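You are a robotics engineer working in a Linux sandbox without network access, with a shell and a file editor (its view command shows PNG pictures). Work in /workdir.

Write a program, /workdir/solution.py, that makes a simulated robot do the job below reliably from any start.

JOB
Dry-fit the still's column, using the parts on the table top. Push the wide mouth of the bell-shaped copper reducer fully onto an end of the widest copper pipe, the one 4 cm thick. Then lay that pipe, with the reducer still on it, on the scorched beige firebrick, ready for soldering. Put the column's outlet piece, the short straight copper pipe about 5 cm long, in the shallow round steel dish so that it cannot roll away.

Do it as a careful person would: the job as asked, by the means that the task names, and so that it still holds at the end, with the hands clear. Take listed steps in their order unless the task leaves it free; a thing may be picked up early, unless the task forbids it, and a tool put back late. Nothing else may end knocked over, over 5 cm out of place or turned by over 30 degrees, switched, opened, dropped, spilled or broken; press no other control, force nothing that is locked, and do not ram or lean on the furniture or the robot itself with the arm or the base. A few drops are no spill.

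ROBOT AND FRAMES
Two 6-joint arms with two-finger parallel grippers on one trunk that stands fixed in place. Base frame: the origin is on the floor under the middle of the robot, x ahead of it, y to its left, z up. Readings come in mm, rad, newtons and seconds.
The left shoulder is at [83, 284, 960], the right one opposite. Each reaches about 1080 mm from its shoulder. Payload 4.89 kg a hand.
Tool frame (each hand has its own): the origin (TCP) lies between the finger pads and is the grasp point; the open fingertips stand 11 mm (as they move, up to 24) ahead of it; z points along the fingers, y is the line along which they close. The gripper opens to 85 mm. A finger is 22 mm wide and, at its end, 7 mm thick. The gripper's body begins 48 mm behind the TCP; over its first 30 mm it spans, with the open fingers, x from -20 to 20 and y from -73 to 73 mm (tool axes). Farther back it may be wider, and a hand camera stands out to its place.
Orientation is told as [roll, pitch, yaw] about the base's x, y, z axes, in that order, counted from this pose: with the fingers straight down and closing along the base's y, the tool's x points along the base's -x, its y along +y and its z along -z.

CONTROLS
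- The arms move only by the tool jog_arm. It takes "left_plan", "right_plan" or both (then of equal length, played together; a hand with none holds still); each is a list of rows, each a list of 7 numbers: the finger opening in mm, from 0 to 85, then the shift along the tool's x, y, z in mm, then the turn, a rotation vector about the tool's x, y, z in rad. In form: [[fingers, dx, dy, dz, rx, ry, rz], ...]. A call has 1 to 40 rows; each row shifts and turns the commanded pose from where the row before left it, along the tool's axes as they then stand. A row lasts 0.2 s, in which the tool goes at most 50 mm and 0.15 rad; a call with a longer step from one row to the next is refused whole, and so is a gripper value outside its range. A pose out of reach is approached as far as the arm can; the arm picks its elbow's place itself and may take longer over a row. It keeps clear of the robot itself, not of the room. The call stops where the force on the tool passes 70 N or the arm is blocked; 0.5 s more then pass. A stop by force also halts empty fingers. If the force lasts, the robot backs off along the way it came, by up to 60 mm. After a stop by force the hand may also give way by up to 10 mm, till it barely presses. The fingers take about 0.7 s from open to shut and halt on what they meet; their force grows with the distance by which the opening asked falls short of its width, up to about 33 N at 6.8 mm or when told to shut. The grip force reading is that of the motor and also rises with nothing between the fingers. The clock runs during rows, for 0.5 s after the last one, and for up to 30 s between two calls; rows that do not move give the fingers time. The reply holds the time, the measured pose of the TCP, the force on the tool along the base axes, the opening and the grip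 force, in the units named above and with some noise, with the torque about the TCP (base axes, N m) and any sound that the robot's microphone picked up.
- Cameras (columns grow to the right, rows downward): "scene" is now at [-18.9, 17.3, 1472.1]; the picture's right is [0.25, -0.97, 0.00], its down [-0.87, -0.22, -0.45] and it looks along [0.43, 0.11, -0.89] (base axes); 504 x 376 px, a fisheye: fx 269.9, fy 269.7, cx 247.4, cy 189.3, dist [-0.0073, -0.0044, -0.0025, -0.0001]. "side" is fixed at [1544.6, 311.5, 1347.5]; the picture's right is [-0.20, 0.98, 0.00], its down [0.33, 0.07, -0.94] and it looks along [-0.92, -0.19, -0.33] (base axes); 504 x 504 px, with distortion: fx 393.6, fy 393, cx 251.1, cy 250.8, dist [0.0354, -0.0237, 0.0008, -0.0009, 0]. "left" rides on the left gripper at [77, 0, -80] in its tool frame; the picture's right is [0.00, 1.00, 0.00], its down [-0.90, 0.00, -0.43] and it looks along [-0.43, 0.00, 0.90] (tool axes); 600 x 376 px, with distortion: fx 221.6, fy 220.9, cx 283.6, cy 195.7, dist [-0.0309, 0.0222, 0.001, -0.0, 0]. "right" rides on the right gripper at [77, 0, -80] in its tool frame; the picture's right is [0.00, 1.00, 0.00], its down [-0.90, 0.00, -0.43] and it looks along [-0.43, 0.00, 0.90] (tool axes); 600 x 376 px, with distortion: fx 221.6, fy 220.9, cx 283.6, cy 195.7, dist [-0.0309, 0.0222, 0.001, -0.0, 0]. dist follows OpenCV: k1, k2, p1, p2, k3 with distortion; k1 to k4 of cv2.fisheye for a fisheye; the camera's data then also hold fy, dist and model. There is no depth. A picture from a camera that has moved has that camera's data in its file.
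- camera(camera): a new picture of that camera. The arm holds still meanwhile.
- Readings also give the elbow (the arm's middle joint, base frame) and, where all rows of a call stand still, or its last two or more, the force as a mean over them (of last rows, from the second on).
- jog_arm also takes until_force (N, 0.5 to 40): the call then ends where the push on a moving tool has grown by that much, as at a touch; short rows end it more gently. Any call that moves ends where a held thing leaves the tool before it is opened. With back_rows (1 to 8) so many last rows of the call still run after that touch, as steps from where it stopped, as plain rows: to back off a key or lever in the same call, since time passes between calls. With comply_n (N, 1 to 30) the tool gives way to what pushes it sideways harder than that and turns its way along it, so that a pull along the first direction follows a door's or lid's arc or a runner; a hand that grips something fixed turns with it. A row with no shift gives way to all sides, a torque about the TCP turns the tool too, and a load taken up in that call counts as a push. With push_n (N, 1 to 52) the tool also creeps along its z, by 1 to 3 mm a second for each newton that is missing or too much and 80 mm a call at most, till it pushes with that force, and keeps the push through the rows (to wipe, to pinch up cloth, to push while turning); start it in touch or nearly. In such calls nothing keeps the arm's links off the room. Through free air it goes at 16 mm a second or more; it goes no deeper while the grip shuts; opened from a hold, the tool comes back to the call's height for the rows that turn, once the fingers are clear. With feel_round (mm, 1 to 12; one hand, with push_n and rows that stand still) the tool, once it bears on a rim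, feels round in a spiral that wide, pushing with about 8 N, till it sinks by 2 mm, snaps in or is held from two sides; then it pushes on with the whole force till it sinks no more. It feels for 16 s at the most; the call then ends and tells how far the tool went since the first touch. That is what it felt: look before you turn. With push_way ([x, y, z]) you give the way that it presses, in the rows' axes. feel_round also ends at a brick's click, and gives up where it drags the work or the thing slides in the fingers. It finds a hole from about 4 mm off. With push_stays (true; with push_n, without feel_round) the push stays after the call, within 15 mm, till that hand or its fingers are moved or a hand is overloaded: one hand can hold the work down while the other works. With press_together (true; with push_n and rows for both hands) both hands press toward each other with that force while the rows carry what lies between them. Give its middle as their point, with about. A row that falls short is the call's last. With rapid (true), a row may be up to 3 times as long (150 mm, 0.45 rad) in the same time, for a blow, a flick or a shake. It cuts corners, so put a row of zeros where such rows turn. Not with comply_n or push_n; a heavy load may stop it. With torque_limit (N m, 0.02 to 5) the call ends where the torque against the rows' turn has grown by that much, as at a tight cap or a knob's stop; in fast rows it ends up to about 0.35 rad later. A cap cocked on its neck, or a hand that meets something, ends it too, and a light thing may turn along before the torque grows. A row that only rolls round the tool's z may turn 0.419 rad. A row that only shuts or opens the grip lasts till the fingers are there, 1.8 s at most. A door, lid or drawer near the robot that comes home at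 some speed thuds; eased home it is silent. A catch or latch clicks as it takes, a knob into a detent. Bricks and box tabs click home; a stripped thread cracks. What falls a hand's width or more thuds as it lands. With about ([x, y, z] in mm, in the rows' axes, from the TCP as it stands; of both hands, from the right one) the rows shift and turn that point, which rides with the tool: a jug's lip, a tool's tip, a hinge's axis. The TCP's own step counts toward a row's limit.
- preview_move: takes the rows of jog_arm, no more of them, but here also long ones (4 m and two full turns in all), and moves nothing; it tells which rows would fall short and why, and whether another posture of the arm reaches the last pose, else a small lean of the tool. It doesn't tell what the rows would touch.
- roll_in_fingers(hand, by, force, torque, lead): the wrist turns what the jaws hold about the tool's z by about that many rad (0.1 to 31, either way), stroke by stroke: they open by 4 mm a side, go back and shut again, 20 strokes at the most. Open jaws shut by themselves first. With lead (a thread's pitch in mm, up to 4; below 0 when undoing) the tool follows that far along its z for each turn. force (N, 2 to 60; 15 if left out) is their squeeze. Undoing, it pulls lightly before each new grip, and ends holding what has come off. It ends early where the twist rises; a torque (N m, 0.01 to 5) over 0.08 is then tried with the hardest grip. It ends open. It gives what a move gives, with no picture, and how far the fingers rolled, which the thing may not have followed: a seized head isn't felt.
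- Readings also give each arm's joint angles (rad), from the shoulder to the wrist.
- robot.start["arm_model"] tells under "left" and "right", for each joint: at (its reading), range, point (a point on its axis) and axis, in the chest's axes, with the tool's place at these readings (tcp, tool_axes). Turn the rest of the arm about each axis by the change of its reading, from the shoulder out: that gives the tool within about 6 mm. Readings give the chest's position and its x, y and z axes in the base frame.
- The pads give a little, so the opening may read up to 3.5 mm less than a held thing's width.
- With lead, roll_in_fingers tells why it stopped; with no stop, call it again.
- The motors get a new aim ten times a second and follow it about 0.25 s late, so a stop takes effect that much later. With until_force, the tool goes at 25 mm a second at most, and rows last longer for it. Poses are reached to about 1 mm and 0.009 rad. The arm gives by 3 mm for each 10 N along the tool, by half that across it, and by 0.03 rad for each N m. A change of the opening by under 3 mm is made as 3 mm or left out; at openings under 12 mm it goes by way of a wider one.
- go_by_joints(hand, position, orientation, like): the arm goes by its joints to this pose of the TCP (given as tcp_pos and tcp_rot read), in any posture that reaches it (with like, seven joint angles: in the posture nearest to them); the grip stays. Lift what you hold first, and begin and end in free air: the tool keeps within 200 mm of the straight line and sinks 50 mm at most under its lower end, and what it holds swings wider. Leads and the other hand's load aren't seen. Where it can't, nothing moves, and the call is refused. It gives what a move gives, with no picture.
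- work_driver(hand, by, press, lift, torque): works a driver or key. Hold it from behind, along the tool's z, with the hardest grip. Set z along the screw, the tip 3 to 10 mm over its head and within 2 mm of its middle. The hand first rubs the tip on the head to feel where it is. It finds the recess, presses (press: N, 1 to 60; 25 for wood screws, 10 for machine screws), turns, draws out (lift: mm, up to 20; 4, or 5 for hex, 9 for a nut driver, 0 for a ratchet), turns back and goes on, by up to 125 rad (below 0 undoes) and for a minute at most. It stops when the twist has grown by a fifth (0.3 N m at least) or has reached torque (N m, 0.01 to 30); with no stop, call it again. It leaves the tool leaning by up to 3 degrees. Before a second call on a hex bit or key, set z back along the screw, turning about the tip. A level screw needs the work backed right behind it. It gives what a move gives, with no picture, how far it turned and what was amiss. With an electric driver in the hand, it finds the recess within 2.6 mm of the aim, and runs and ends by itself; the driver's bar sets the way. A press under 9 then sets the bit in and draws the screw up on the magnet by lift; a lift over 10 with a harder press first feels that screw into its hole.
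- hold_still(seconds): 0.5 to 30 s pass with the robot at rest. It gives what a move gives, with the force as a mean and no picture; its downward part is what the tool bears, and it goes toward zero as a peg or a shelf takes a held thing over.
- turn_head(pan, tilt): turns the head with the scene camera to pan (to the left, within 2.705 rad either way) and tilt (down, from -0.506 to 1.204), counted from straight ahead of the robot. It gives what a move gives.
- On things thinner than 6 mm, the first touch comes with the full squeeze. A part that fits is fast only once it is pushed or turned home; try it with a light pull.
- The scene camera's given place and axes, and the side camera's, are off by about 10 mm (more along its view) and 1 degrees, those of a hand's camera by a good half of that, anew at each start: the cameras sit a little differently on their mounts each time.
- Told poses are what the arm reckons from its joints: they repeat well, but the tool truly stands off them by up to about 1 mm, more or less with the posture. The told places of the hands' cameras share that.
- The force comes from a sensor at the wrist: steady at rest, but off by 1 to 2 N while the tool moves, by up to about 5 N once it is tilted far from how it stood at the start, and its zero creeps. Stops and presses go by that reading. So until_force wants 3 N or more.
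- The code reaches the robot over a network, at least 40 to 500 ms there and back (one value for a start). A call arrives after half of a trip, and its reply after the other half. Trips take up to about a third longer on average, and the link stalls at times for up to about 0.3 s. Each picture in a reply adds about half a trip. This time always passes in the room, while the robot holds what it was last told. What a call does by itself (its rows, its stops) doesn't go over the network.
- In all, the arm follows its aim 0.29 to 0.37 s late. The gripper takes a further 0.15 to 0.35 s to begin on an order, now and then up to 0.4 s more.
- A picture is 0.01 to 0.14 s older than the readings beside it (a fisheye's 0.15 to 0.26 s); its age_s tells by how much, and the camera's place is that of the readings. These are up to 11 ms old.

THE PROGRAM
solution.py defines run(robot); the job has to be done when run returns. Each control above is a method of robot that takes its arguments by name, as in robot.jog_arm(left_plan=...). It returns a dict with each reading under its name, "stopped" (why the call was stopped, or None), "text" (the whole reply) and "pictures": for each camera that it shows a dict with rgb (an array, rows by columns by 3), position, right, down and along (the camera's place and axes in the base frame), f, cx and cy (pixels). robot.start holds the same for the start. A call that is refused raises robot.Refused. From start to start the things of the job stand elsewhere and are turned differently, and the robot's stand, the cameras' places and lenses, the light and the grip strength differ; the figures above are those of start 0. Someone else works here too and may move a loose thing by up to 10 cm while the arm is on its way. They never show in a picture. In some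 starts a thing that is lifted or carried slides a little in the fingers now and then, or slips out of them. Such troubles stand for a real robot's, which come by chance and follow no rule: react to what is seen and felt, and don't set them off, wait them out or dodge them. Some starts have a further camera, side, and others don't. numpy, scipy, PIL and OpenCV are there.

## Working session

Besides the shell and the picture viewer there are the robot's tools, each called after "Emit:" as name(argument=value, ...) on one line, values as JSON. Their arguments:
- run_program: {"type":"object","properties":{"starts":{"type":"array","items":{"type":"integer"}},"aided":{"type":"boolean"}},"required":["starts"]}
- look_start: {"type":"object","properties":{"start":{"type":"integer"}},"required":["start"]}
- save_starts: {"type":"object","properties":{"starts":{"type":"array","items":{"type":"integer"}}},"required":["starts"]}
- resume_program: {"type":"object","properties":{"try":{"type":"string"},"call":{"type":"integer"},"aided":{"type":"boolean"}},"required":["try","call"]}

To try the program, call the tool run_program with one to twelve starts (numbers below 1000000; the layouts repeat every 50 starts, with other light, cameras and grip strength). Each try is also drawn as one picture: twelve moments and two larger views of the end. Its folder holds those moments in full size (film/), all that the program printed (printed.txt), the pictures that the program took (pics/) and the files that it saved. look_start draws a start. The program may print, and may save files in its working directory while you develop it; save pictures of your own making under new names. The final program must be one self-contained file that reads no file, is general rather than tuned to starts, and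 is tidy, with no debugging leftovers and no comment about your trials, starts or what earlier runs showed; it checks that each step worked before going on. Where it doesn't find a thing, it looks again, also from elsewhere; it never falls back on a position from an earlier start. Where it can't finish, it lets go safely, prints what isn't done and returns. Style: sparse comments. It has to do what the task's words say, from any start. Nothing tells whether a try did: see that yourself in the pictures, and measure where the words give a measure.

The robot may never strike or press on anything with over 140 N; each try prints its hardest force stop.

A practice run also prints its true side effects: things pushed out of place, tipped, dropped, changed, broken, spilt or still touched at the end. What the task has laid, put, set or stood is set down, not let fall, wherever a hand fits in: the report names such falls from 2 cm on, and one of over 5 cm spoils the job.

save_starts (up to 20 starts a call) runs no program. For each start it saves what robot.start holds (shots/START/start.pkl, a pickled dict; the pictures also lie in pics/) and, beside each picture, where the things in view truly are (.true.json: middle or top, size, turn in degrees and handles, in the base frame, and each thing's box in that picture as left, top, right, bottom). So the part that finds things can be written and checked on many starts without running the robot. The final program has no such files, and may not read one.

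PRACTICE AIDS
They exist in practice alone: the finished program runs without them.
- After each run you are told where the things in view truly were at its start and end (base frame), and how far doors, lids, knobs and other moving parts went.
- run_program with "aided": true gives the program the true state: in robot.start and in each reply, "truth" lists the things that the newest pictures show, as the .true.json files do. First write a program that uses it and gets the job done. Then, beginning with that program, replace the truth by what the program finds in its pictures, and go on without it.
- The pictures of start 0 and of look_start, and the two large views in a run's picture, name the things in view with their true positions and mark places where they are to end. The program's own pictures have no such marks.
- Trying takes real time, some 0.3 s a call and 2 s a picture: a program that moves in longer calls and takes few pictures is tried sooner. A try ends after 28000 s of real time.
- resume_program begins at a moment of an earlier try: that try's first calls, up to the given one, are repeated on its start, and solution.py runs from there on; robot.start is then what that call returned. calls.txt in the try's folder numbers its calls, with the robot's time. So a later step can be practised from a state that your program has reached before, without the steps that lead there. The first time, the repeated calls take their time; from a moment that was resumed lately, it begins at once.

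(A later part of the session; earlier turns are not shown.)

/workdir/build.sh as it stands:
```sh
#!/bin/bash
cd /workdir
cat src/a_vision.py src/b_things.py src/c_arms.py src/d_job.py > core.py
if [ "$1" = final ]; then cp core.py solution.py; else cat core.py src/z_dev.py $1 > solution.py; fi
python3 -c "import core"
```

```bash
cd /workdir && cat src/b_things.py src/c_arms.py
```

```text
# ---------------------------------------------------------------- the things of the job

PIPE_R, PIPE_HALF = 20.65, 154.5
REDUCER_R, REDUCER_HALF, SOCKET = 22.1, 34., 27.5
OUTLET_R, OUTLET_HALF = 7.5, 23.2
BRICK_HALF = (114.3, 57.1, 16.)
DISH_R, DISH_HALF, DISH_FLOOR = 74., 21., -7.
SEATED = PIPE_HALF + REDUCER_HALF - SOCKET

PIPE_END = Turned(2, [(-70, PIPE_R, 0, PIPE_R, 1)], [(0, PIPE_R, 1, 2)])
PIPE_STRETCH = Turned(14, [(-50, PIPE_R, 50, PIPE_R, 1)])
LOW, HIGH = np.array([300, -720]), np.array([1020, 720])


def turned(spacing, parts):
    return Turned(spacing, *(sum(lists, []) for lists in zip(*parts)))


class Thing:
    """What a thing looks like, how to search for it and look at it, and where it was last seen."""

    sure = 0.22
    rests = ()          # (height of the middle, rise) in which it can lie
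    stands = ()         # (ahead, aside, height) of the TCP for close views
    step, yaws, level = 5, (0,), 2
    spread = (3, 3, 2, 0.1, 0.05)
    width = reach = weight = 0.
    either_way = True

    def __init__(self, name, outline, parts, coarse, fine):
        self.name = name
        self.fine, self.coarse = outline(fine, parts), outline(coarse, parts)
        self.parts = [outline(fine, [part]) for part in parts]
        self.pose = None
        self.fell = False

    def certainty(self, views, pose):
        """Low unless every part of the outline is seen."""
        return (match(views, self.fine, pose)[0] + min(match(views, part, pose)[0] for part in self.parts)) / 2

    def settle(self, views, pose, table, levels=(2, 1, 0)):
        lowest = table + min(height for height, _ in self.rests) - 3
        pose = refine(views, self.fine, pose, self.spread, levels, np.array([np.inf, np.inf, 8, np.inf, 0.15]), lowest)
        return self.certainty(views, pose), pose

    def promising(self, views, places):
        """The places around which the views show the most edges."""
        total, count = np.zeros((2, len(places)))
        for view in views:
            density = np.sqrt(blur((view.field(1)[..., :2] ** 2).sum(2), 7))
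            u, v = np.clip(view.project(places), 0, np.array(density.shape[::-1]) - 1).astype(int).T
            free = view.free[v, u] * view.covers(places, 0)
            total += density[v, u] * free
            count += free
        return places[np.argsort(-total / (count + 0.5))[:max(4000, len(places) // 5)]]

    def complete(self, _views, seed):
        return seed

    def search(self, views, table, low=LOW, high=HIGH, lifts=(0,)):
        """Candidates (certainty, pose), best first, for the thing lying within a box."""
        xy = grid(*(np.arange(a, b, self.step) for a, b in zip(low, high)))
        seeds = []
        for height, rise in self.rests:
            for lift in lifts:
                places = self.promising(views, np.c_[xy, np.full(len(xy), table + lift + height)])
                yaws = self.yaws if abs(rise) < 1 else [0]
                seeds += [np.c_[places, np.tile([np.radians(yaw), rise], (len(places), 1))] for yaw in yaws]
        seeds = np.concatenate(seeds)
        seeds = seeds[np.argsort(-match(views, self.coarse, seeds, self.level))[:5000]]
        found = []
        while len(seeds) and len(found) < 14:
            found.append(self.settle(views, self.complete(views, seeds[0]), table, (2, 1)))
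            apart = np.linalg.norm(seeds[:, :3] - seeds[0, :3], axis=1) > 0.5 * self.coarse.size
            seeds = seeds[apart | (axis_of(seeds) @ axis_of(seeds[0]) < 0.8)]
        return sorted(found, key=lambda candidate: -candidate[0])

    def hull(self, pose):
        r = self.width / 2 + 3
        ring = direction(np.arange(12) * np.pi / 6)[:, [2, 0, 1]] * r
        rings = np.concatenate([ring + [s, 0, 0] for s in np.linspace(-self.reach, self.reach, 24)])
        return pose[:3] + rings @ frame(axis_of(pose), UP + 1e-6).T


class Pipe(Thing):
    rests = ((PIPE_R, 0),)
    stands = ((-35, 60, 130), (90, -50, 130), (0, 0, 110))
    yaws = range(0, 180, 6)
    spread = (3, 3, 2, 0.02, 0.015)
    width, reach, weight = 2 * PIPE_R, PIPE_HALF, 5.
    balance = 0.
    held = Turned(4, [(-120, PIPE_R, 120, PIPE_R, 1)])

    def __init__(self, name='wide pipe', length=PIPE_HALF, far_end=([], [(PIPE_HALF, PIPE_R, 1, 1.5)])):
        sides = [(-PIPE_HALF, PIPE_R, length, PIPE_R, 0.6)]
        super().__init__(name, turned, [(sides, []), ([], [(-PIPE_HALF, PIPE_R, -1, 1.5)]), far_end], 14, 4)
        self.coarse = PIPE_STRETCH

    def complete(self, views, seed):
        """Slides the whole outline along a stretch of pipe."""
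        seed = refine(views, self.coarse, seed, (3, 3, 3, 0.05, 0.05), (2, 1), np.array([30, 30, 8, 1, 0.15]))
        poses = np.array([shifted(way, s) for way in (seed, turned_round(seed)) for s in range(-150, 151, 3)])
        return poses[np.argmax(match(views, self.fine, poses, 2))]


class Reducer(Thing):
    """Its axis points out of the wide mouth."""

    sides = [(2.5, REDUCER_R, REDUCER_HALF, REDUCER_R, 1), (-17.5, 9.2, 0.5, 20, 1), (-34, 8.8, -17.5, 8.8, 1)]
    rims = [(REDUCER_HALF, 21.1, 1, 1), (2.5, REDUCER_R, -1, 0.6), (-34, 8.8, -1, 1)]
    sure = 0.27
    rests = ((20.5, 0.35), (REDUCER_R, 0), (REDUCER_HALF, -np.pi / 2))
    stands = ((20, 45, 90), (20, -45, 90), (10, 0, 70))
    yaws = range(0, 360, 15)
    spread = (3, 3, 2, 0.15, 0.1)
    width, reach, weight = 2 * REDUCER_R, REDUCER_HALF, 1.2
    either_way = False
    held = Turned(2, [(2.5, REDUCER_R, REDUCER_HALF, REDUCER_R, 0.5)],
                  [(REDUCER_HALF, REDUCER_R, 1, 1), (REDUCER_HALF, PIPE_R, 1, 1), (2.5, REDUCER_R, -1, 1)])

    def __init__(self):
        parts = [(self.sides[:1], self.rims[1:2]), ([], self.rims[:1]), (self.sides[1:], self.rims[2:])]
        super().__init__('reducer', turned, parts, 12, 3)


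class Column(Pipe):
    """The wide pipe with the reducer on the end that its axis points to."""

    stands = ((-45, 60, 140), (150, -50, 140), (50, 0, 120))
    reach, weight = SEATED + REDUCER_HALF, 6.2
    balance = 30.
    either_way = False

    def __init__(self):
        sides = [(SEATED - s0, r0, SEATED - s1, r1, 1.5) for s0, r0, s1, r1, _ in Reducer.sides]
        rims = [(SEATED - s, r, -facing, 1) for s, r, facing, _ in Reducer.rims[1:]]
        super().__init__('pipe with the reducer', PIPE_HALF - SOCKET, (sides, rims))


class Outlet(Thing):
    sure = 0.19
    rests = ((OUTLET_R, 0),)
    stands = ((20, 45, 85), (20, -45, 85), (10, 0, 75))
    step, yaws, level = 4, range(0, 180, 12), 1
    spread = (3, 3, 1.5, 0.1, 0.02)
    width, reach, weight = 2 * OUTLET_R, OUTLET_HALF, 0.2
    held = None

    def __init__(self):
        r, half = OUTLET_R, OUTLET_HALF
        # Sides that run on beyond the ends belong to a longer pipe.
        sides = [(-half, r, half, r, 1)] + [(way * (half + 6), r, way * (half + 26), r, -1) for way in (-1, 1)]
        parts = [(sides, []), ([], [(half, r - 0.4, 1, 1)]), ([], [(-half, r - 0.4, -1, 1)])]
        super().__init__('short pipe', turned, parts, 10, 3)


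class Dish(Thing):
    rests = ((DISH_HALF, np.pi / 2),)
    stands = ((20, 70, 62), (20, 0, 62))
    step, spread = 6, (4, 4, 3, 0, 0)

    def __init__(self):
        super().__init__('dish', turned, [([], [(DISH_HALF, DISH_R, 1, 1), (DISH_FLOOR, 57, 1, 0.4)])], 20, 6)

    def promising(self, _views, places):
        return places


class Brick(Thing):
    rests = ((BRICK_HALF[2], 0),)
    stands = ((20, 90, 64), (20, 0, 64))
    step, yaws, level = 10, range(0, 180, 6), 3
    spread = (5, 5, 3, 0.04, 0)

    def __init__(self):
        top = grid((-1, 1), (-1, 1), [1])[[0, 1, 3, 2]] * BRICK_HALF
        super().__init__('firebrick', Wire, [(top[i - 1], top[i]) for i in range(4)], 28, 6)

    def promising(self, _views, places):
        return places


# ---------------------------------------------------------------- the robot

WRIST, REACH, WINDING = 242., 895., 2.8
STILL = [0.] * 6


class Body:
    """The robot's controls, with its latest readings."""

    def __init__(self, robot):
        self.robot, self.state = robot, dict(robot.start)
        self.left, self.right = self.arms = Arm(self, 'left', 1), Arm(self, 'right', -1)
        self.snapped = False

    def call(self, control, **arguments):
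        try:
            reply = getattr(self.robot, control)(**arguments)
        except self.robot.Refused as refusal:
            raise Trouble(f'{control} was refused: {refusal}') from refusal
        self.state.update(reply)
        self.snapped |= any(line.startswith('heard') and 'snap' in line for line in reply['text'].splitlines())
        lost = [arm.let_go(fell=True) for arm in self.arms if arm.has_lost_load(reply.get('stopped') or '')]
        if lost:
            raise Trouble(f'the {lost[0].name} slipped out of the fingers')
        return reply

    def jog(self, plans, **options):
        """Plays each arm's rows; tells whether an expected touch ended them."""
        length = max(len(rows) for rows in plans.values())
        for first in range(0, length, 40):
            arguments = {f'{arm.name}_plan': [[float(value) for value in (arm.opening, *row)]
                                              for row in (rows + [STILL] * length)[first:min(first + 40, length)]]
                         for arm, rows in plans.items()}
            stop = self.call('jog_arm', **arguments, **options)['stopped']
            if stop and 'until_force' in options and 'as much as was asked' in stop:
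                return True
            if stop:
                raise Trouble(stop)
        return False


class Arm:
    def __init__(self, body, name, side):
        self.body, self.name, self.side = body, name, side
        state = body.state
        self.shoulder = np.array(state['chest position']) + state['arm_model'][name]['point'][0]
        picture = state['pictures'][name]
        axes = Rot.from_matrix(np.c_[picture['right'], picture['down'], picture['along']]).as_matrix()
        self.mount = self.told_mount = (picture['position'] - self.position) @ self.axes, self.axes.T @ axes
        self.opening = 85.
        self.load = self.hold = self.unladen = None

    def read(self, key):
        return np.array(self.body.state[f'{self.name}_{key}'], float)

    @property
    def position(self):
        return self.read('tcp_pos')

    @property
    def axes(self):
        return Rot.from_euler('xyz', self.read('tcp_rot')).as_matrix() @ upright(0)

    @property
    def gap(self):
        return float(self.read('finger_gap'))

    @property
    def force(self):
        return self.read('wrist_force')

    def heading(self, position):
        """The yaw of the hand at which the last joint is in the middle of its range."""
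        x, y, _ = position - self.shoulder
        return np.arctan2(y, x) + 0.2 * self.side

    def wound(self, position, yaw):
        middle = self.heading(position)
        return middle + wrap(yaw - middle)

    def workable(self, position, yaw):
        middle = self.heading(position)
        return np.clip(self.wound(position, yaw), middle - WINDING, middle + WINDING)

    def yaw(self, axes=None):
        x, y, _ = (self.axes if axes is None else axes)[:, 1]
        return np.arctan2(-x, y)

    def strain(self, position, axes):
        """How far the wrist would stand beyond its reach."""
        return np.linalg.norm(position - WRIST * axes[:, 2] - self.shoulder) - REACH

    def drawn_in(self, position, axes):
        outward = unit((position - self.shoulder) * [1, 1, 0])
        return position - 1.15 * max(self.strain(position, axes), 0) * outward

    def leaned_in(self, position, axes):
        pivot = np.cross(unit((position - self.shoulder) * [1, 1, 0]), UP)
        for angle in np.arange(0, 0.4, 0.02):
            leaned = Rot.from_rotvec(angle * pivot).as_matrix() @ axes
            if self.strain(position, leaned) <= 0:
                return leaned
        raise Trouble(f'{np.round(position)} is out of reach of the {self.name} arm')

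    def rows_to(self, position, axes, step):
        here, facing = self.position, self.axes
        yaws = self.wound(here, self.yaw(facing)), self.wound(position, self.yaw(axes))
        tilts = [Rot.from_euler('z', -yaw) * Rot.from_matrix(a) for yaw, a in zip(yaws, (facing, axes))]
        swing, nod = yaws[1] - yaws[0], (tilts[1] * tilts[0].inv()).as_rotvec()
        count = int(max(np.linalg.norm(position - here) / step, (abs(swing) + np.linalg.norm(nod)) / 0.11)) + 1
        rows = []
        for t in np.arange(1, count + 1) / count:
            then = (Rot.from_euler('z', yaws[0] + t * swing) * Rot.from_rotvec(t * nod) * tilts[0]).as_matrix()
            rows.append([*(position - here) @ facing / count, *Rot.from_matrix(facing.T @ then).as_rotvec()])
            facing = then
        return rows

    def move(self, position, axes=None, within=10., step=None):
        axes = self.axes if axes is None else axes
        for _ in range(3):
            self.body.jog({self: self.rows_to(position, axes, step or (25 if self.load else 40))})
            miss = max(np.linalg.norm(position - self.position), 150 * Rot.from_matrix(self.axes.T @ axes).magnitude())
            if miss < within:
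                return
        if miss > max(within, 4):
            raise Trouble(f'the {self.name} hand fell {miss:.0f} mm short')

    def shift(self, offset, step=10):
        self.body.jog({self: self.rows_to(self.position + offset, self.axes, step)})

    def feel_to(self, position, force):
        """Goes slowly toward a place; tells whether something was met on the way."""
        return self.body.jog({self: self.rows_to(position, self.axes, 3)}, until_force=force)

    def press(self, force, way, rows, about=None):
        options = {} if about is None else {'about': about.tolist()}
        self.body.jog({self: rows}, push_n=force, push_way=(way @ self.axes).tolist(), **options)

    def grip(self, opening):
        self.opening = opening
        self.body.jog({self: [STILL]})

    def rest(self):
        self.body.jog({self: [STILL] * 2})
        return self.force

    def take(self, thing):
        self.load = thing
        self.hold = pose_of((thing.pose[:3] - self.position) @ self.axes, axis_of(thing.pose) @ self.axes)

    def load_pose(self):
        return pose_of(self.position + self.axes @ self.hold[:3], self.axes @ axis_of(self.hold))

    def placing(self, pose):
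        """The hand's position and axes that give its load this pose, with the jaws closing level."""
        axes = frame(axis_of(pose), UP) @ frame(axis_of(self.hold), -UP).T
        return pose[:3] - axes @ self.hold[:3], axes

    def has_lost_load(self, stop):
        return self.load is not None and (self.gap < 4 or ('left the tool' in stop and f'{self.name} hand' in stop))

    def let_go(self, fell=False):
        thing, self.load = self.load, None
        thing.pose = pose_of(self.position + self.axes @ self.hold[:3], self.axes @ axis_of(self.hold))
        thing.fell = fell
        return thing

    def shoot(self):
        picture = self.body.call('camera', camera=self.name)['pictures'][self.name]
        hulls = gripper_hulls(self.gap) + ([self.load.hull(self.hold)] if self.load else [])
        return *undistort(picture), self.position, self.axes, hulls

    def room_view(self, shot):
        rgb, lens, position, axes, hulls = shot
        return View(rgb, lens, position + axes @ self.mount[0], axes @ self.mount[1], [position + h @ axes.T for h in hulls])

    def hand_view(self, shot):
        return View(*shot[:2], *self.mount)

    def look(self):
        return self.room_view(self.shoot())

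    def calibrate(self, shots):
        self.mount = true_mount(View(np.mean([shot[0] for shot in shots], 0), shots[0][1], *self.told_mount))

    def see_load(self, shots):
        """Measures how the load sits between the fingers; tells whether it is held well."""
        views, shape = [self.hand_view(shot) for shot in shots], self.load.held
        lengthwise = np.arange(-9, 10, 1.5) if isinstance(self.load, Reducer) else [0]
        poses = self.hold * [1, 0, 1, 1, 1] + grid(lengthwise, [0], np.arange(-10, 15, 1.5), [0], np.arange(-0.36, 0.37, 0.04))
        poses[:, 3] = np.pi * np.round(poses[:, 3] / np.pi)
        best = poses[np.argmax(match(views, shape, poses))]
        spread = np.array([1. if len(lengthwise) > 1 else 0, 0.7, 1, 0.01, 0.03])
        best = refine(views, shape, best, spread, (1, 0))
        if match(views, shape, best)[0] < 0.2:
            return False
        self.hold = best
        return self.gap > self.load.width - 4
```

```bash
cd /workdir && cat src/d_job.py src/z_dev.py
```

```text
# ---------------------------------------------------------------- the job

CRUISE, CLEARANCE = 170., 54.       # over the table: a free hand's TCP, a load's underside
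PIPE_LEAN, REDUCER_LEAN = 0.26, 0.12
HOOK = np.radians(18)
GIVE = 0.62                         # mm that the two arms together give for each newton between them


def nearest_way(pose, yaw):
    return pose if np.cos(pose[3] - yaw) >= 0 else turned_round(pose)


def distance_to_axis(point, pose, reach):
    offset, axis = point - pose[:3], axis_of(pose)
    return np.linalg.norm(offset - np.clip(offset @ axis, -reach, reach) * axis)


class Job:
    def __init__(self, robot):
        self.body = Body(robot)
        self.pipe, self.reducer, self.column = Pipe(), Reducer(), Column()
        self.outlet, self.brick, self.dish = Outlet(), Brick(), Dish()
        self.table = min(arm.position[2] for arm in self.body.arms) - CRUISE
        self.origins = {}
        self.joined = False
        self.laid = set()
        self.holder = self.fitter = self.station = None

    # ---- finding things

    def sweep(self, xs, z):
        """Pictures from both free hands, row by row."""
        shots = {arm: [] for arm in self.body.arms if not arm.load}
        for arm in shots:
            self.rise(arm)
            arm.opening = 85.
        for row, x in enumerate(xs):
            for y in (150, -150)[::1 if row % 2 else -1]:
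                self.body.jog({arm: arm.rows_to(np.array([x, 300 * arm.side + y, z]), upright(0), 45) for arm in shots})
                for arm in shots:
                    shots[arm].append(arm.shoot())
        return shots

    @staticmethod
    def room_views(shots):
        return [arm.room_view(shot) for arm in shots for shot in shots[arm]]

    def survey(self):
        top = self.table + CRUISE
        shots = self.sweep([450], top)
        for arm in shots:
            arm.calibrate(shots[arm])
        self.table = table_height(self.room_views(shots), np.arange(600, top - 100, 6))
        for arm, more in self.sweep([600, 780][::-1], self.table + 190).items():
            shots[arm] += more
            arm.calibrate(shots[arm])
        views = self.room_views(shots)
        self.table = table_height(views, self.table + np.arange(-9, 10, 1.5))
        for thing in (self.pipe, self.reducer, self.outlet, self.brick, self.dish):
            thing.pose = thing.search(views, self.table)[0][1]

    def arm_for(self, thing):
        return self.body.left if thing.pose[1] > 0 else self.body.right

    def facing(self, arm, thing, pose):
        """The hand's yaw for looking at a thing and for grasping it."""
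        if abs(pose[4]) > 1:
            return arm.yaw() if arm.load else arm.heading(pose[:3])
        if thing is self.reducer:
            return arm.workable(pose[:3], pose[3] + np.pi)
        if thing is self.outlet:
            return nearest_way(pose, arm.heading(pose[:3]))[3]
        return nearest_way(pose, arm.yaw() if arm.load else -arm.side * np.pi / 4)[3]

    def inspect(self, arm, thing, pose, stands):
        yaw = self.facing(arm, thing, pose)
        centre, level = pose[:3], upright(yaw)
        if thing is self.column:
            centre = shifted(pose, 20)[:3] - 20 * direction(yaw)
        axes = Rot.from_euler('z', yaw - arm.yaw()).as_matrix() @ arm.axes if arm.load else level
        near_side = 1 if (arm.position - centre) @ level[:, 1] > 0 else -1
        views = []
        for ahead, aside, height in stands:
            self.travel(arm, arm.drawn_in(centre + level @ [-ahead, near_side * aside, -height], axes), axes)
            views.append(arm.look())
        return views

    def guesses(self, arm, thing):
        """Where a thing may be: where it was, then around there, then anywhere on the table."""
        last = thing.pose.copy()
        if thing.fell:
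            last[2], last[4] = self.table + thing.rests[0][0], 0
        else:
            yield last
        lifts = (0, 14, 32) if thing.width else (0,)
        height = thing.stands[-1][2] if arm.load else self.table + CRUISE - last[2]
        around = [(ahead, aside, height) for ahead, aside in ((-60, 90), (120, 90), (120, -90), (-60, -90))]
        views = self.inspect(arm, thing, last, around)
        yield from [pose for _, pose in thing.search(views, self.table, last[:2] - 260, last[:2] + 260, lifts)[:2]]
        if not arm.load:
            views = self.room_views(self.sweep([450, 600, 780], self.table + 190))
            yield from [pose for _, pose in thing.search(views, self.table, lifts=lifts)[:4]]

    def locate(self, arm, thing):
        """Finds a thing anew from close by, and returns the views that show it."""
        for guess in self.guesses(arm, thing):
            for _ in range(3):
                views = self.inspect(arm, thing, guess, thing.stands)
                certainty, pose = thing.settle(views, guess, self.table)
                if certainty < thing.sure:
                    lifts = (0, max(guess[2] - self.table - thing.rests[0][0], 0))
                    certainty, pose = thing.search(views, self.table, guess[:2] - 140, guess[:2] + 140, lifts)[0]
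                if certainty < 0.7 * thing.sure:
                    break
                aimed = np.linalg.norm(pose[:3] - guess[:3]) < 25
                guess = pose
                if aimed and certainty >= thing.sure:
                    thing.pose, thing.fell = pose, False
                    return views
        raise Trouble(f'the {thing.name} was not found')

    @staticmethod
    def still_there(arm, thing):
        views = [arm.look()]
        pose = refine(views, thing.fine, thing.pose, np.array(thing.spread) / 2, (1,), np.array([2, 2, 2, 0.05, 0.05]))
        return match(views, thing.fine, pose)[0] > 0.24 and np.linalg.norm(pose[:3] - thing.pose[:3]) < 6

    # ---- moving things

    def safe_height(self, arm):
        if not arm.load:
            return self.table + CRUISE
        return self.table + CLEARANCE + arm.load.width / 2 + arm.position[2] - arm.load_pose()[2]

    def rise(self, arm):
        position, height = arm.position, self.safe_height(arm)
        if position[2] < height - 8:
            if not arm.load and position[2] < height - 90:
                arm.shift(70 * UP, 20)
            arm.move(arm.drawn_in(np.r_[position[:2], height], arm.axes))

    def travel(self, arm, position, axes, within=10.):
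        """Goes to a pose, by way of a safe height if it is far."""
        turn = Rot.from_matrix(arm.axes.T @ axes).magnitude()
        if np.linalg.norm((position - arm.position)[:2]) > (10 if arm.load else 190) or turn > 0.6:
            self.rise(arm)
            if position[2] < self.safe_height(arm) - 8:
                arm.move(arm.drawn_in(np.r_[position[:2], self.safe_height(arm)], axes), axes)
        arm.move(position, axes, within)

    def carry(self, arm, pose, within=10.):
        self.travel(arm, *arm.placing(pose), within)

    def park(self, arm):
        if not arm.load:
            arm.opening = max(arm.opening, arm.gap)
            self.travel(arm, np.array([540, 430 * arm.side, self.table + CRUISE + 20]), upright(0))

    def grasp_for(self, arm, thing):
        """The hand's position and axes for taking a thing, with the pads' ends clear of what it lies on."""
        pose = thing.pose
        yaw = self.facing(arm, thing, pose)
        if thing is self.reducer and pose[4] < -1:
            position, lean = pose[:3] - 6 * UP, -0.5
        elif thing is self.reducer:
            position, lean = shifted(pose, 17)[:3] + 2 * UP, pose[4] - REDUCER_LEAN
        elif thing is self.outlet:
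            position, lean = pose[:3] + (fingertip(thing.width) - 5.3) * UP, 0
        elif thing is self.pipe:
            position, lean = shifted(pose, 9)[:3] + 5 * UP, -PIPE_LEAN - pose[4]
        else:
            position, lean = shifted(pose, thing.balance)[:3] + 4 * UP, -nearest_way(pose, yaw)[4]
        return position, arm.leaned_in(position + 45 * UP, upright(yaw, lean))

    def pick(self, arm, thing):
        for room in (16, 12, 9, 9):
            self.locate(arm, thing)
            if thing.either_way:
                thing.pose = nearest_way(thing.pose, self.facing(arm, thing, thing.pose))
            position, axes = self.grasp_for(arm, thing)
            arm.opening = thing.width + room
            self.travel(arm, position + 45 * UP, axes, 1.5)
            if not self.still_there(arm, thing):
                continue
            if not arm.feel_to(position, 5) and self.still_there(arm, thing) and self.lift(arm, thing):
                return
            arm.shift(55 * UP, 15)
        raise Trouble(f'the {thing.name} could not be picked up')

    def lift(self, arm, thing):
        """Shuts the fingers and lifts; lets go again unless the thing is held, and held near its balance."""
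        opening = arm.opening
        arm.unladen, twist = arm.rest(), arm.read('ft_torque')
        arm.grip(0)
        if abs(arm.gap - thing.width + 0.5) < 3:
            self.origins[thing] = thing.pose
            arm.take(thing)
            arm.shift(10 * UP, 5)
            if abs((arm.read('ft_torque') - twist) @ arm.axes[:, 1]) < 0.2:
                self.rise(arm)
                return True
            arm.shift(-10 * UP, 5)
            arm.let_go()
        arm.grip(opening)
        return False

    def set_down(self, arm, pose):
        """Lowers the load until what is under it bears it, then lets go and withdraws."""
        thing = arm.load
        self.carry(arm, pose + np.r_[14 * UP, 0, 0], 3)
        borne = arm.rest()[2]
        if not arm.feel_to(arm.position - 36 * UP, 3.5):
            raise Trouble(f'nothing took the weight of the {thing.name}')
        for _ in range(6):
            if thing.weight < 2 or arm.rest()[2] - borne > 0.6 * thing.weight:
                break
            arm.shift(-1.5 * UP)
        arm.let_go()
        arm.grip(thing.width + 16)
        arm.shift(60 * UP, 15)

    def put_back(self, arm):
        if arm.load:
            self.set_down(arm, self.origins[arm.load])

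    # ---- the joint

    def finger_room(self, arm, thing, other):
        position, axes = self.grasp_for(arm, thing)
        fingers = [position + way * (thing.width / 2 + 14) * axes[:, 1] for way in (-1, 1)]
        return min(distance_to_axis(finger, other.pose, other.reach) for finger in fingers) - other.width / 2

    def hold_pipe_end_at(self, x, y):
        way = self.fitter.side
        self.carry(self.holder, np.array([x, y - way * PIPE_HALF, self.table + CLEARANCE + PIPE_R, way * np.pi / 2, 0]), 4)

    def take_pipe(self):
        if self.fitter.load:
            pose = self.fitter.load_pose()
            self.carry(self.fitter, np.r_[pose[0], self.pipe.pose[1] + 300 * self.fitter.side, pose[2:]])
        else:
            self.park(self.fitter)
        self.pick(self.holder, self.pipe)

    def take_reducer(self):
        if self.holder.load:
            way = self.fitter.side
            self.hold_pipe_end_at(self.station[0], way * min(way * self.station[1], way * self.reducer.pose[1] - 170))
        else:
            self.park(self.holder)
        self.pick(self.fitter, self.reducer)
        if self.origins[self.reducer][4] < -1:
            self.tip_over()

    def tip_over(self):
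        """Lays a reducer that stood on its mouth on its side."""
        arm, pose = self.fitter, self.origins[self.reducer]
        arm.move(np.r_[pose[:2], self.table + 60], upright(arm.yaw(), 0.5))
        arm.feel_to(arm.position - 45 * UP, 3.5)
        arm.let_go(fell=True)
        arm.grip(self.reducer.width + 20)
        arm.shift(60 * UP, 15)

    def bring_mouth(self, mouth, out, within=10.):
        self.fitter.move(*self.fitter.placing(pose_of(mouth + REDUCER_HALF * out, -out)), within)

    def find_pipe_end(self, views):
        """The middle of the held pipe's free end, and the way out of it."""
        pose = self.holder.load_pose()
        axes, end = frame(axis_of(pose), UP), shifted(pose, PIPE_HALF)[:3]

        def ends(errors):
            middles = pose[:3] + errors[:, 3:] @ axes[:, 1:].T
            return pose_of(end + errors[:, :3] @ axes.T, end + errors[:, :3] @ axes.T - middles)

        def merit(errors, level):
            return match(views, PIPE_END, ends(errors), level) - 0.01 * ((errors[:, 3:] / 2.5) ** 2).sum(1)

        errors = grid(range(-20, 21, 2), range(-12, 13, 2), range(-26, 27, 2), [0], [0])
        error = errors[np.argmax(merit(errors, 2))]
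        for level, spread in ((2, 1.5), (1, 0.8), (0, 0.5)):
            error = climb(lambda tried: merit(tried, level), error, spread * np.array([1, 1, 1, 2, 2]))
        found = ends(error[None])[0]
        if match(views, PIPE_END, found)[0] < 0.28:
            raise Trouble('the end of the held pipe was not found')
        self.pipe.pose = shifted(found, -PIPE_HALF)
        self.holder.take(self.pipe)
        return found[:3], axis_of(found)

    def line_up(self):
        """Shows the reducer to the pipe's end from both sides and from straight ahead, and measures both."""
        holder, fitter = self.holder, self.fitter
        for arm in (holder, fitter):
            if not arm.see_load([arm.shoot()]) or arm.hold[2] > 14:
                self.put_back(arm)
                raise Trouble(f'the {arm.name} hand had a poor hold')
        pose = holder.load_pose()
        end, out = shifted(pose, PIPE_HALF)[:3], axis_of(pose)
        across = unit(np.cross(out, UP))
        across *= np.sign((fitter.position - end) @ across)
        self.carry(fitter, pose_of(end + (50 + REDUCER_HALF) * out + 35 * across + 8 * UP, -out))
        views = [fitter.look()]
        self.bring_mouth(end + 50 * out - 35 * across + 8 * UP, out)
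        views.append(fitter.look())
        end, out = self.find_pipe_end(views)
        self.bring_mouth(end + 32 * out, out)
        shot = fitter.shoot()
        if not fitter.see_load([shot]):
            raise Trouble('the reducer was not seen in the fingers')
        return self.find_pipe_end(views + [fitter.room_view(shot)] * 2)

    def depth(self, end, out):
        return (end - shifted(self.fitter.load_pose(), REDUCER_HALF)[:3]) @ out

    def hook_on(self, end, out, side):
        """Starts the mouth on the pipe: slanted, one lip past the rim and drawn against it, then swung straight."""
        arm = self.fitter
        across = side * unit(np.cross(out, UP))
        swing = HOOK * np.cross(across, out)
        slant = Rot.from_rotvec(swing)
        for depth in (-12, -1):
            mouth = end - PIPE_R * across + slant.apply((PIPE_R - 6) * across - depth * out)
            self.bring_mouth(mouth, slant.apply(out), 1.2)
        free, mouth = arm.rest(), shifted(arm.hold, REDUCER_HALF)[:3]
        arm.press(4, -out, [STILL] * 7, mouth)
        arm.press(4, -out, [[*across @ arm.axes * 10 / 14, 0, 0, 0]] * 14 + [STILL] * 4, mouth)
        arm.press(5, -out, [[*across @ arm.axes * -3 / 16, *-swing @ arm.axes / 16]] * 16 + [STILL] * 6, mouth)
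        if self.depth(end, out) > 6:
            arm.press(8, -out, [STILL] * 10)
        if self.depth(end, out) < 16:
            return False
        strain = arm.force - free
        arm.shift(0.7 * (strain - (strain @ out) * out).clip(-4, 4))
        return True

    def push_home(self, end, out, free):
        """Pushes harder step by step until the joint snaps, then tries it with a light pull."""
        arm = self.fitter
        for force in (16, 23, 26, 30):
            arm.press(force, -out, [STILL] * 9)
            pushed = (arm.force - free) @ out
            if self.body.snapped or self.depth(end, out) > SOCKET + GIVE * pushed + 3:
                break
        arm.shift(GIVE * pushed * out, 4)
        depth = self.depth(end, out)
        arm.shift(GIVE * 6 * out, 2)
        pulled = (free - arm.rest()) @ out
        arm.shift(-GIVE * max(pulled, 0) * out, 2)
        return pulled > 3 and (self.body.snapped or (pushed > 25 and depth > SOCKET - 3))

    def fit_reducer(self):
        holder, fitter = self.holder, self.fitter
        self.hold_pipe_end_at(*self.station)
        for side, lift in ((1, 0), (-1, 0), (1, 2.5), (-1, -2.5)):
            end, out = self.line_up()
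            free = fitter.rest()
            self.body.snapped = False
            try:
                self.joined = self.hook_on(end + lift * UP, out, side * fitter.side) and self.push_home(end, out, free)
            finally:
                if fitter.load and not self.joined:
                    fitter.shift(max(self.depth(end, out) + 25, 0) * out, 4)
            if self.joined:
                holder.load, self.origins[self.column] = self.column, self.origins[self.pipe]
                fitter.let_go()
                fitter.grip(self.reducer.width + 18)
                fitter.shift(30 * out + 65 * UP, 15)
                return
        for arm in (fitter, holder):
            self.put_back(arm)
            self.park(arm)
        raise Trouble('the reducer would not go onto the pipe')

    # ---- the three steps

    def join(self):
        if self.holder is None:
            self.holder = self.arm_for(self.brick)
            self.fitter = self.body.left if self.holder is self.body.right else self.body.right
            y = self.reducer.pose[1] - 170 * self.fitter.side
            self.station = min(self.pipe.pose[0], 720), np.clip(y, -90, 90)
        while not (self.holder.load and self.fitter.load):
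            crowded = not (self.holder.load or self.fitter.load) and (
                self.finger_room(self.holder, self.pipe, self.reducer)
                < min(15, self.finger_room(self.fitter, self.reducer, self.pipe)))
            if self.holder.load or crowded:
                self.take_reducer()
            else:
                self.take_pipe()
        self.fit_reducer()

    def lay_column(self):
        arm = self.holder
        self.park(self.fitter)
        if self.column not in self.laid:
            if not arm.load:
                self.pick(arm, self.column)
            self.locate(arm, self.brick)
            arm.see_load([arm.shoot()])
            target = shifted(nearest_way(self.brick.pose, arm.load_pose()[3]), 3)
            self.set_down(arm, target + np.r_[(BRICK_HALF[2] + PIPE_R) * UP, 0, 0])
            self.laid.add(self.column)
        views = self.locate(arm, self.column)
        certainty, brick = self.brick.settle(views, self.brick.pose, self.table)
        brick = brick if certainty > self.brick.sure else self.brick.pose
        along, across, height = (self.column.pose[:3] - brick[:3]) @ frame(axis_of(brick), UP)
        if abs(along) > 45 or abs(across) > 32 or abs(height - BRICK_HALF[2] - PIPE_R) > 8:
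            self.laid.remove(self.column)
            raise Trouble('the pipe does not lie well on the firebrick')

    def stow_outlet(self):
        arm = self.arm_for(self.dish)
        for other in self.body.arms:
            if other is not arm:
                self.park(other)
        if self.outlet not in self.laid:
            if not arm.load:
                self.pick(arm, self.outlet)
            self.locate(arm, self.dish)
            self.set_down(arm, np.r_[self.dish.pose[:3] + (DISH_FLOOR + OUTLET_R) * UP, arm.load_pose()[3], 0])
            self.laid.add(self.outlet)
        self.locate(arm, self.outlet)
        x, y, z = self.outlet.pose[:3] - self.dish.pose[:3]
        if np.hypot(x, y) > 50 or z > DISH_FLOOR + OUTLET_R + 8:
            self.laid.remove(self.outlet)
            raise Trouble('the short pipe does not lie in the dish')

    # ---- running

    def free_hands(self):
        for arm in self.body.arms:
            try:
                self.put_back(arm)
            except Trouble:
                if arm.load:
                    self.retry(lambda: arm.feel_to(np.r_[arm.position[:2], self.table], 4), 1)
                    arm.load = None
                    self.retry(lambda: arm.grip(min(arm.gap + 20, 85)), 1)
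            self.retry(lambda: self.park(arm), 2)

    @staticmethod
    def retry(step, tries):
        """Runs a step until it works; returns what went wrong last, if it never did."""
        reason = None
        for _ in range(tries):
            try:
                step()
                return None
            except Trouble as trouble:
                reason = str(trouble)
        return reason

    def run(self):
        steps = (('push the reducer onto the wide pipe', self.join),
                 ('lay the pipe with the reducer on the firebrick', self.lay_column),
                 ('put the short pipe in the dish', self.stow_outlet))
        blind = self.retry(self.survey, 2)
        undone = []
        for words, step in steps:
            if blind or (step == self.lay_column and not self.joined):
                reason = blind or 'the reducer is not on the pipe'
            else:
                reason = self.retry(step, 6)
            if reason:
                undone.append(f'Not done: {words} ({reason}).')
                self.free_hands()
        self.free_hands()
        print('\n'.join(undone) or 'Done.')


def run(robot):
    Job(robot).run()


# ---- dev harness
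import pickle, time, traceback, functools
LOG = open('log.txt', 'w'); REC = []; BODY = []
np.set_printoptions(suppress=True, precision=1, linewidth=200)
def _f(x):
    if isinstance(x, (Thing, Arm)): return x.name
    if isinstance(x, np.ndarray) and x.shape == (5,): return str(np.round(np.r_[x[:3], np.degrees(x[3:])], 1).tolist())
    if isinstance(x, np.ndarray) and x.size <= 3: return str(np.round(x, 2).tolist())
    if isinstance(x, (float, np.floating)): return f'{x:.2f}'
    if isinstance(x, (tuple, list)): return '(' + ','.join(_f(v) for v in x[:2]) + ')'
    if isinstance(x, (bool, np.bool_, int, str)) or x is None: return str(x)
    return '.'
def say(*a):
    print(f"{BODY[0].state['time']:6.1f} {time.process_time():5.0f}", *a, file=LOG, flush=True)
def _trace(cls, name, extra=None, args=True):
    raw = cls.__dict__[name]; fn = raw.__func__ if isinstance(raw, staticmethod) else raw
    @functools.wraps(fn)
    def w(*a, **k):
        try: r = fn(*a, **k)
        except Trouble as t:
            if not getattr(t, 'said', 0): t.said = 1; say('TROUBLE in', name, t); print('TROUBLE', BODY[0].state['time'], name, str(t)[:90])
            raise
        say(name, *[_f(v) for v in a if args and _f(v) not in ('.', '(.,.)', '(.)')], '->', _f(r), extra(*a) if extra else '')
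        return r
    setattr(cls, name, staticmethod(w) if isinstance(raw, staticmethod) else w)
_init = Body.__init__
def _i(self, robot): BODY.append(self); _init(self, robot)
Body.__init__ = _i
_shoot = Arm.shoot
def _s(self):
    s = _shoot(self)
    REC.append(dict(cam=self.name, t=self.body.state['time'], rgb=np.clip(s[0], 0, 255).astype(np.uint8), rest=s[1:], mount=self.mount, truth=self.body.state.get('truth')))
    say('  shot', len(REC) - 1, self.name, _f(self.position)); return s
Arm.shoot = _s
_call = Body.call
def _c(self, control, **a):
    try: return _call(self, control, **a)
    finally:
        for l in self.state['text'].split('\n'):
            if l.startswith('heard'): say(l)
        if control == 'jog_arm' and self.state.get('stopped'): say('stop', self.state['stopped'][:70])
Body.call = _c
_trace(Thing, 'search', args=False, extra=lambda s, *a: s.name)
_trace(Job, 'survey', lambda s: f'table {s.table} mounts {[_f(a.mount[0]) for a in s.body.arms]}')
_trace(Job, 'locate', lambda s, a, t: _f(t.pose))
_cert = Thing.settle
def _st(self, views, pose, table, levels=(2, 1, 0)):
    c, p = _cert(self, views, pose, table, levels)
    if len(levels) == 3: say('settle', self.name, _f(c), _f(p), [round(float(match(views, q, p)[0]), 2) for q in [self.fine] + self.parts])
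    return c, p
Thing.settle = _st
for _n in ('still_there', 'find_pipe_end', 'line_up', 'hook_on', 'push_home', 'pick', 'set_down', 'put_back', 'join', 'lay_column', 'stow_outlet', 'finger_room', 'tip_over'): _trace(Job, _n)
_trace(Job, 'lift', lambda s, a, t: f"gap {a.gap} gf {a.read('gripper_force')} F {_f(a.force)} T {_f(a.read('ft_torque'))}")
_trace(Arm, 'see_load', lambda a, s: _f(a.hold))
_trace(Arm, 'feel_to', lambda a, *r: f'{_f(a.position)} F {_f(a.force)}')
_trace(Arm, 'press', lambda a, *r: f'{_f(a.position)} F {_f(a.force)}', False)
_trace(Arm, 'rest', None)
_trace(Job, 'depth', None, False)
def run(robot):
    job = Job(robot)
    try: job.run()
    except Exception: traceback.print_exc(limit=-3)
    pickle.dump(REC, open('rec.pkl', 'wb'))
```

```bash
cd /workdir && ./build.sh
```

```text
(no output)
```

Emit:
run_program(starts=[0])

```text
start 0: the program ran to its end; ended at 19 s after 24 calls; force stops 2, the hardest at 106 N; side effects: jacket pipe was pushed out of place; firebrick is still touched; picture: runs/012_start0/film.png
truly, at the start (base frame, mm): wide copper pipe middle [703.0, 38.0, 911.0], turned -94.0 degrees; firebrick top [600.0, -330.0, 922.0], turned 90.0 degrees; short copper pipe middle [864.0, 280.0, 898.0], turned -5.0 degrees; steel parts dish middle [595.0, 541.0, 912.0], turned 83.0 degrees; medium copper pipe middle [626.0, 292.0, 901.0], turned -23.0 degrees; 29 cm thin copper pipe middle [688.0, 254.0, 898.0], turned -22.0 degrees; eighth bend of the large copper sheet middle [727.0, 354.0, 890.0], turned to -0.0 degrees (shut 0.0, open 45.0); ninth bend of the large copper sheet middle [727.0, 411.0, 890.0], turned to -0.0 degrees (shut 0.0, open 45.0); seventh bend of the large copper sheet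 middle [727.0, 298.0, 890.0], turned to 0.0 degrees (shut 0.0, open 45.0); tenth bend of the large copper sheet middle [727.0, 468.0, 890.0], turned to -0.0 degrees (shut 0.0, open 45.0); copper tee middle [726.0, 513.0, 909.0], turned -40.0 degrees; copper tee middle [752.0, 492.0, 902.0], turned -35.0 degrees; large copper sheet middle [727.0, 241.0, 890.0], turned 90.0 degrees; eleventh bend of the large copper sheet middle [727.0, 525.0, 890.0], turned to -0.0 degrees (shut 0.0, open 45.0); sixth bend of the large copper sheet middle [728.0, 184.0, 890.0], turned to 0.0 degrees (shut 0.0, open 45.0); shallow copper elbow middle [817.0, 433.0, 900.0], turned -158.0 degrees
truly, at the end (base frame, mm): wide copper pipe middle [704.0, 40.0, 911.0], turned -95.0 degrees; firebrick top [608.0, -364.0, 922.0], turned 88.0 degrees; short copper pipe middle [864.0, 280.0, 899.0], turned -5.0 degrees; steel parts dish middle [595.0, 541.0, 912.0], turned 83.0 degrees; firebrick middle [608.0, -364.0, 906.0], turned 88.0 degrees; 29 cm thin copper pipe middle [705.0, 226.0, 899.0], turned -16.0 degrees; large copper sheet middle [727.0, 241.0, 890.0], turned 90.0 degrees; sixth bend of the large copper sheet middle [727.0, 184.0, 890.0], turned to 0.0 degrees (shut 0.0, open 45.0); seventh bend of the large copper sheet middle [727.0, 298.0, 890.0], turned to 0.0 degrees (shut 0.0, open 45.0); fifth bend of the large copper sheet middle [727.0, 127.0, 890.0], turned to -0.0 degrees (shut 0.0, open 45.0); medium copper pipe middle [551.0, 327.0, 902.0], turned -27.0 degrees; eighth bend of the large copper sheet middle [727.0, 354.0, 890.0], turned to -0.0 degrees (shut 0.0, open 45.0); copper reducer coupling middle [774.0, 114.0, 911.0], turned -109.0 degrees; fourth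 bend of the large copper sheet middle [727.0, 71.0, 890.0], turned to -0.0 degrees (shut 0.0, open 45.0); ninth bend of the large copper sheet middle [727.0, 411.0, 890.0], turned to -0.0 degrees (shut 0.0, open 45.0); third bend of the large copper sheet middle [727.0, 14.0, 890.0], turned to 0.0 degrees (shut 0.0, open 45.0)
truly, parts that move: eighth bend of the large copper sheet turns from 0 (shut) to 45 (open) degrees: -0 at the start, -0 to -0 on the way, -0 at the end; ninth bend of the large copper sheet turns from 0 (shut) to 45 (open) degrees: -0 at the start, -0 to -0 on the way, -0 at the end; seventh bend of the large copper sheet turns from 0 (shut) to 45 (open) degrees: 0 at the start, 0 to 0 on the way, 0 at the end; tenth bend of the large copper sheet turns from 0 (shut) to 45 (open) degrees: -0 at the start, -0 to -0 on the way, -0 at the end; eleventh bend of the large copper sheet turns from 0 (shut) to 45 (open) degrees: -0 at the start, -0 to -0 on the way, -0 at the end; sixth bend of the large copper sheet turns from 0 (shut) to 45 (open) degrees: 0 at the start, 0 to 0 on the way, 0 at the end; fifth bend of the large copper sheet turns from 0 (shut) to 45 (open) degrees: -0 at the start, -0 to -0 on the way, -0 at the end; fourth bend of the large copper sheet turns from 0 (shut) to 45 (open) degrees: -0 at the start, -0 to -0 on the way, -0 at the end
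TROUBLE 12.7 survey stopped in row 11 (right hand): the force on the tool passed its limit at 106 N (the readi
TROUBLE 14.0 survey stopped in row 3 (right hand): the force on the tool passed its limit at 78 N (the reading
Not done: push the reducer onto the wide pipe (stopped in row 3 (right hand): the force on the tool passed its limit at 78 N (the readings are from after the stop); the commanded pose is now the measured one).
Not done: lay the pipe with the reducer on the firebrick (stopped in row 3 (right hand): the force on the tool passed its limit at 78 N (the readings are from after the stop); the commanded pose is now the measured one).
Not done: put the short pipe in the dish (stopped in row 3 (right hand): the force on the tool passed its limit at 78 N (the readings are from after the stop); the commanded pose is now the measured one).
```

View /workdir/runs/012_start0/film.png

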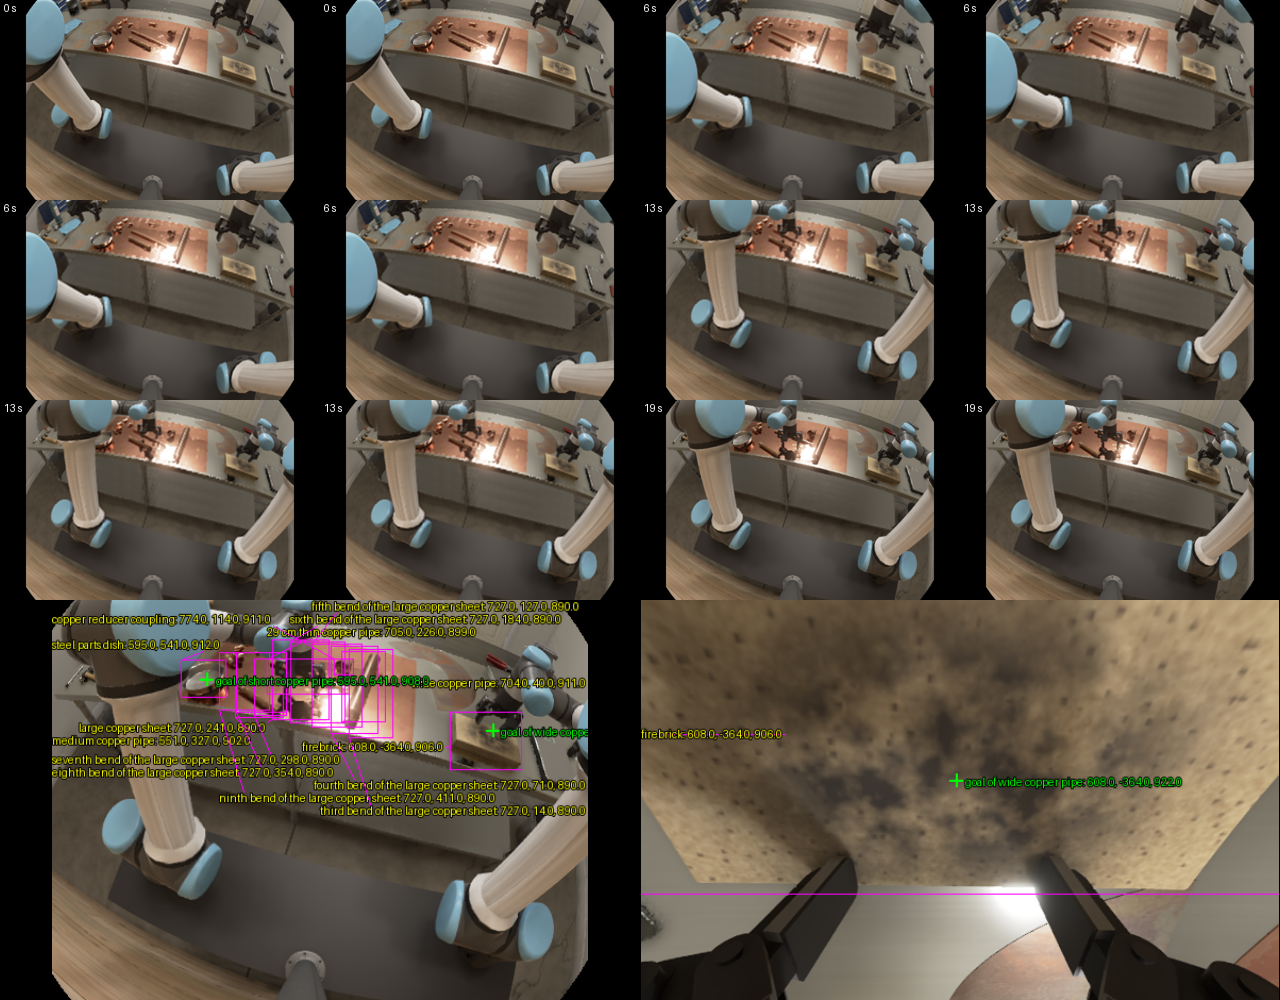

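```bash
cd /workdir && cat runs/012_start0/log.txt; cut -c1-220 runs/012_start0/calls.txt | head -40; ls runs/012_start0 runs/012_start0/pics
```

```text
   2.4     0   shot 0 left [449.8, 150.4, 1166.9]
   2.4     0   shot 1 right [449.7, -450.4, 1167.2]
   5.5     0   shot 2 left [449.1, 450.1, 1167.3]
   5.5     0   shot 3 right [449.3, -149.3, 1165.8]
  12.7     4 stop stopped in row 11 (right hand): the force on the tool passed its limit
  12.7     4 TROUBLE in survey stopped in row 11 (right hand): the force on the tool passed its limit at 106 N (the readings are from after the stop); the commanded pose is now the measured one
  14.0     4 stop stopped in row 3 (right hand): the force on the tool passed its limit 
  14.0     4 TROUBLE in survey stopped in row 3 (right hand): the force on the tool passed its limit at 78 N (the readings are from after the stop); the commanded pose is now the measured one
  14.0     4 put_back left -> None 
  14.0     4 stop stopped in row 3 (right hand): the force on the tool passed its limit 
  14.0     4 stop stopped in row 3 (right hand): the force on the tool passed its limit 
  14.0     4 put_back right -> None 
  14.0     4 stop stopped in row 3 (right hand): the force on the tool passed its limit 
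  14.0     4 stop stopped in row 3 (right hand): the force on the tool passed its limit 
  14.0     4 put_back left -> None 
  14.0     4 stop stopped in row 3 (right hand): the force on the tool passed its limit 
  14.0     4 stop stopped in row 3 (right hand): the force on the tool passed its limit 
  14.0     4 put_back right -> None 
  14.0     4 stop stopped in row 3 (right hand): the force on the tool passed its limit 
  14.0     4 stop stopped in row 3 (right hand): the force on the tool passed its limit 
  14.0     4 put_back left -> None 
  14.0     4 stop stopped in row 3 (right hand): the force on the tool passed its limit 
  14.0     4 stop stopped in row 3 (right hand): the force on the tool passed its limit 
  14.0     4 put_back right -> None 
  14.0     4 stop stopped in row 3 (right hand): the force on the tool passed its limit 
  14.0     4 stop stopped in row 3 (right hand): the force on the tool passed its limit 
  14.0     4 put_back left -> None 
  14.0     4 stop stopped in row 3 (right hand): the force on the tool passed its limit 
  14.0     4 stop stopped in row 3 (right hand): the force on the tool passed its limit 
  14.0     4 put_back right -> None 
  14.0     4 stop stopped in row 3 (right hand): the force on the tool passed its limit 
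  14.0     4 stop stopped in row 3 (right hand): the force on the tool passed its limit 
1 2.4 s jog_arm
2 2.7 s camera
3 3.1 s camera
4 5.5 s jog_arm
5 5.8 s camera
6 6.3 s camera
7 12.7 s jog_arm
8 14.0 s jog_arm
runs/012_start0:
calls.txt
film
film.png
log.txt
pics
printed.txt
rec.pkl
solution.py

runs/012_start0/pics:
000_left.json
000_left.png
000_right.json
000_right.png
000_scene.json
000_scene.png
000_side.json
000_side.png
002_left.json
002_left.png
003_right.json
003_right.png
006_left.json
006_left.png
007_right.json
007_right.png
```

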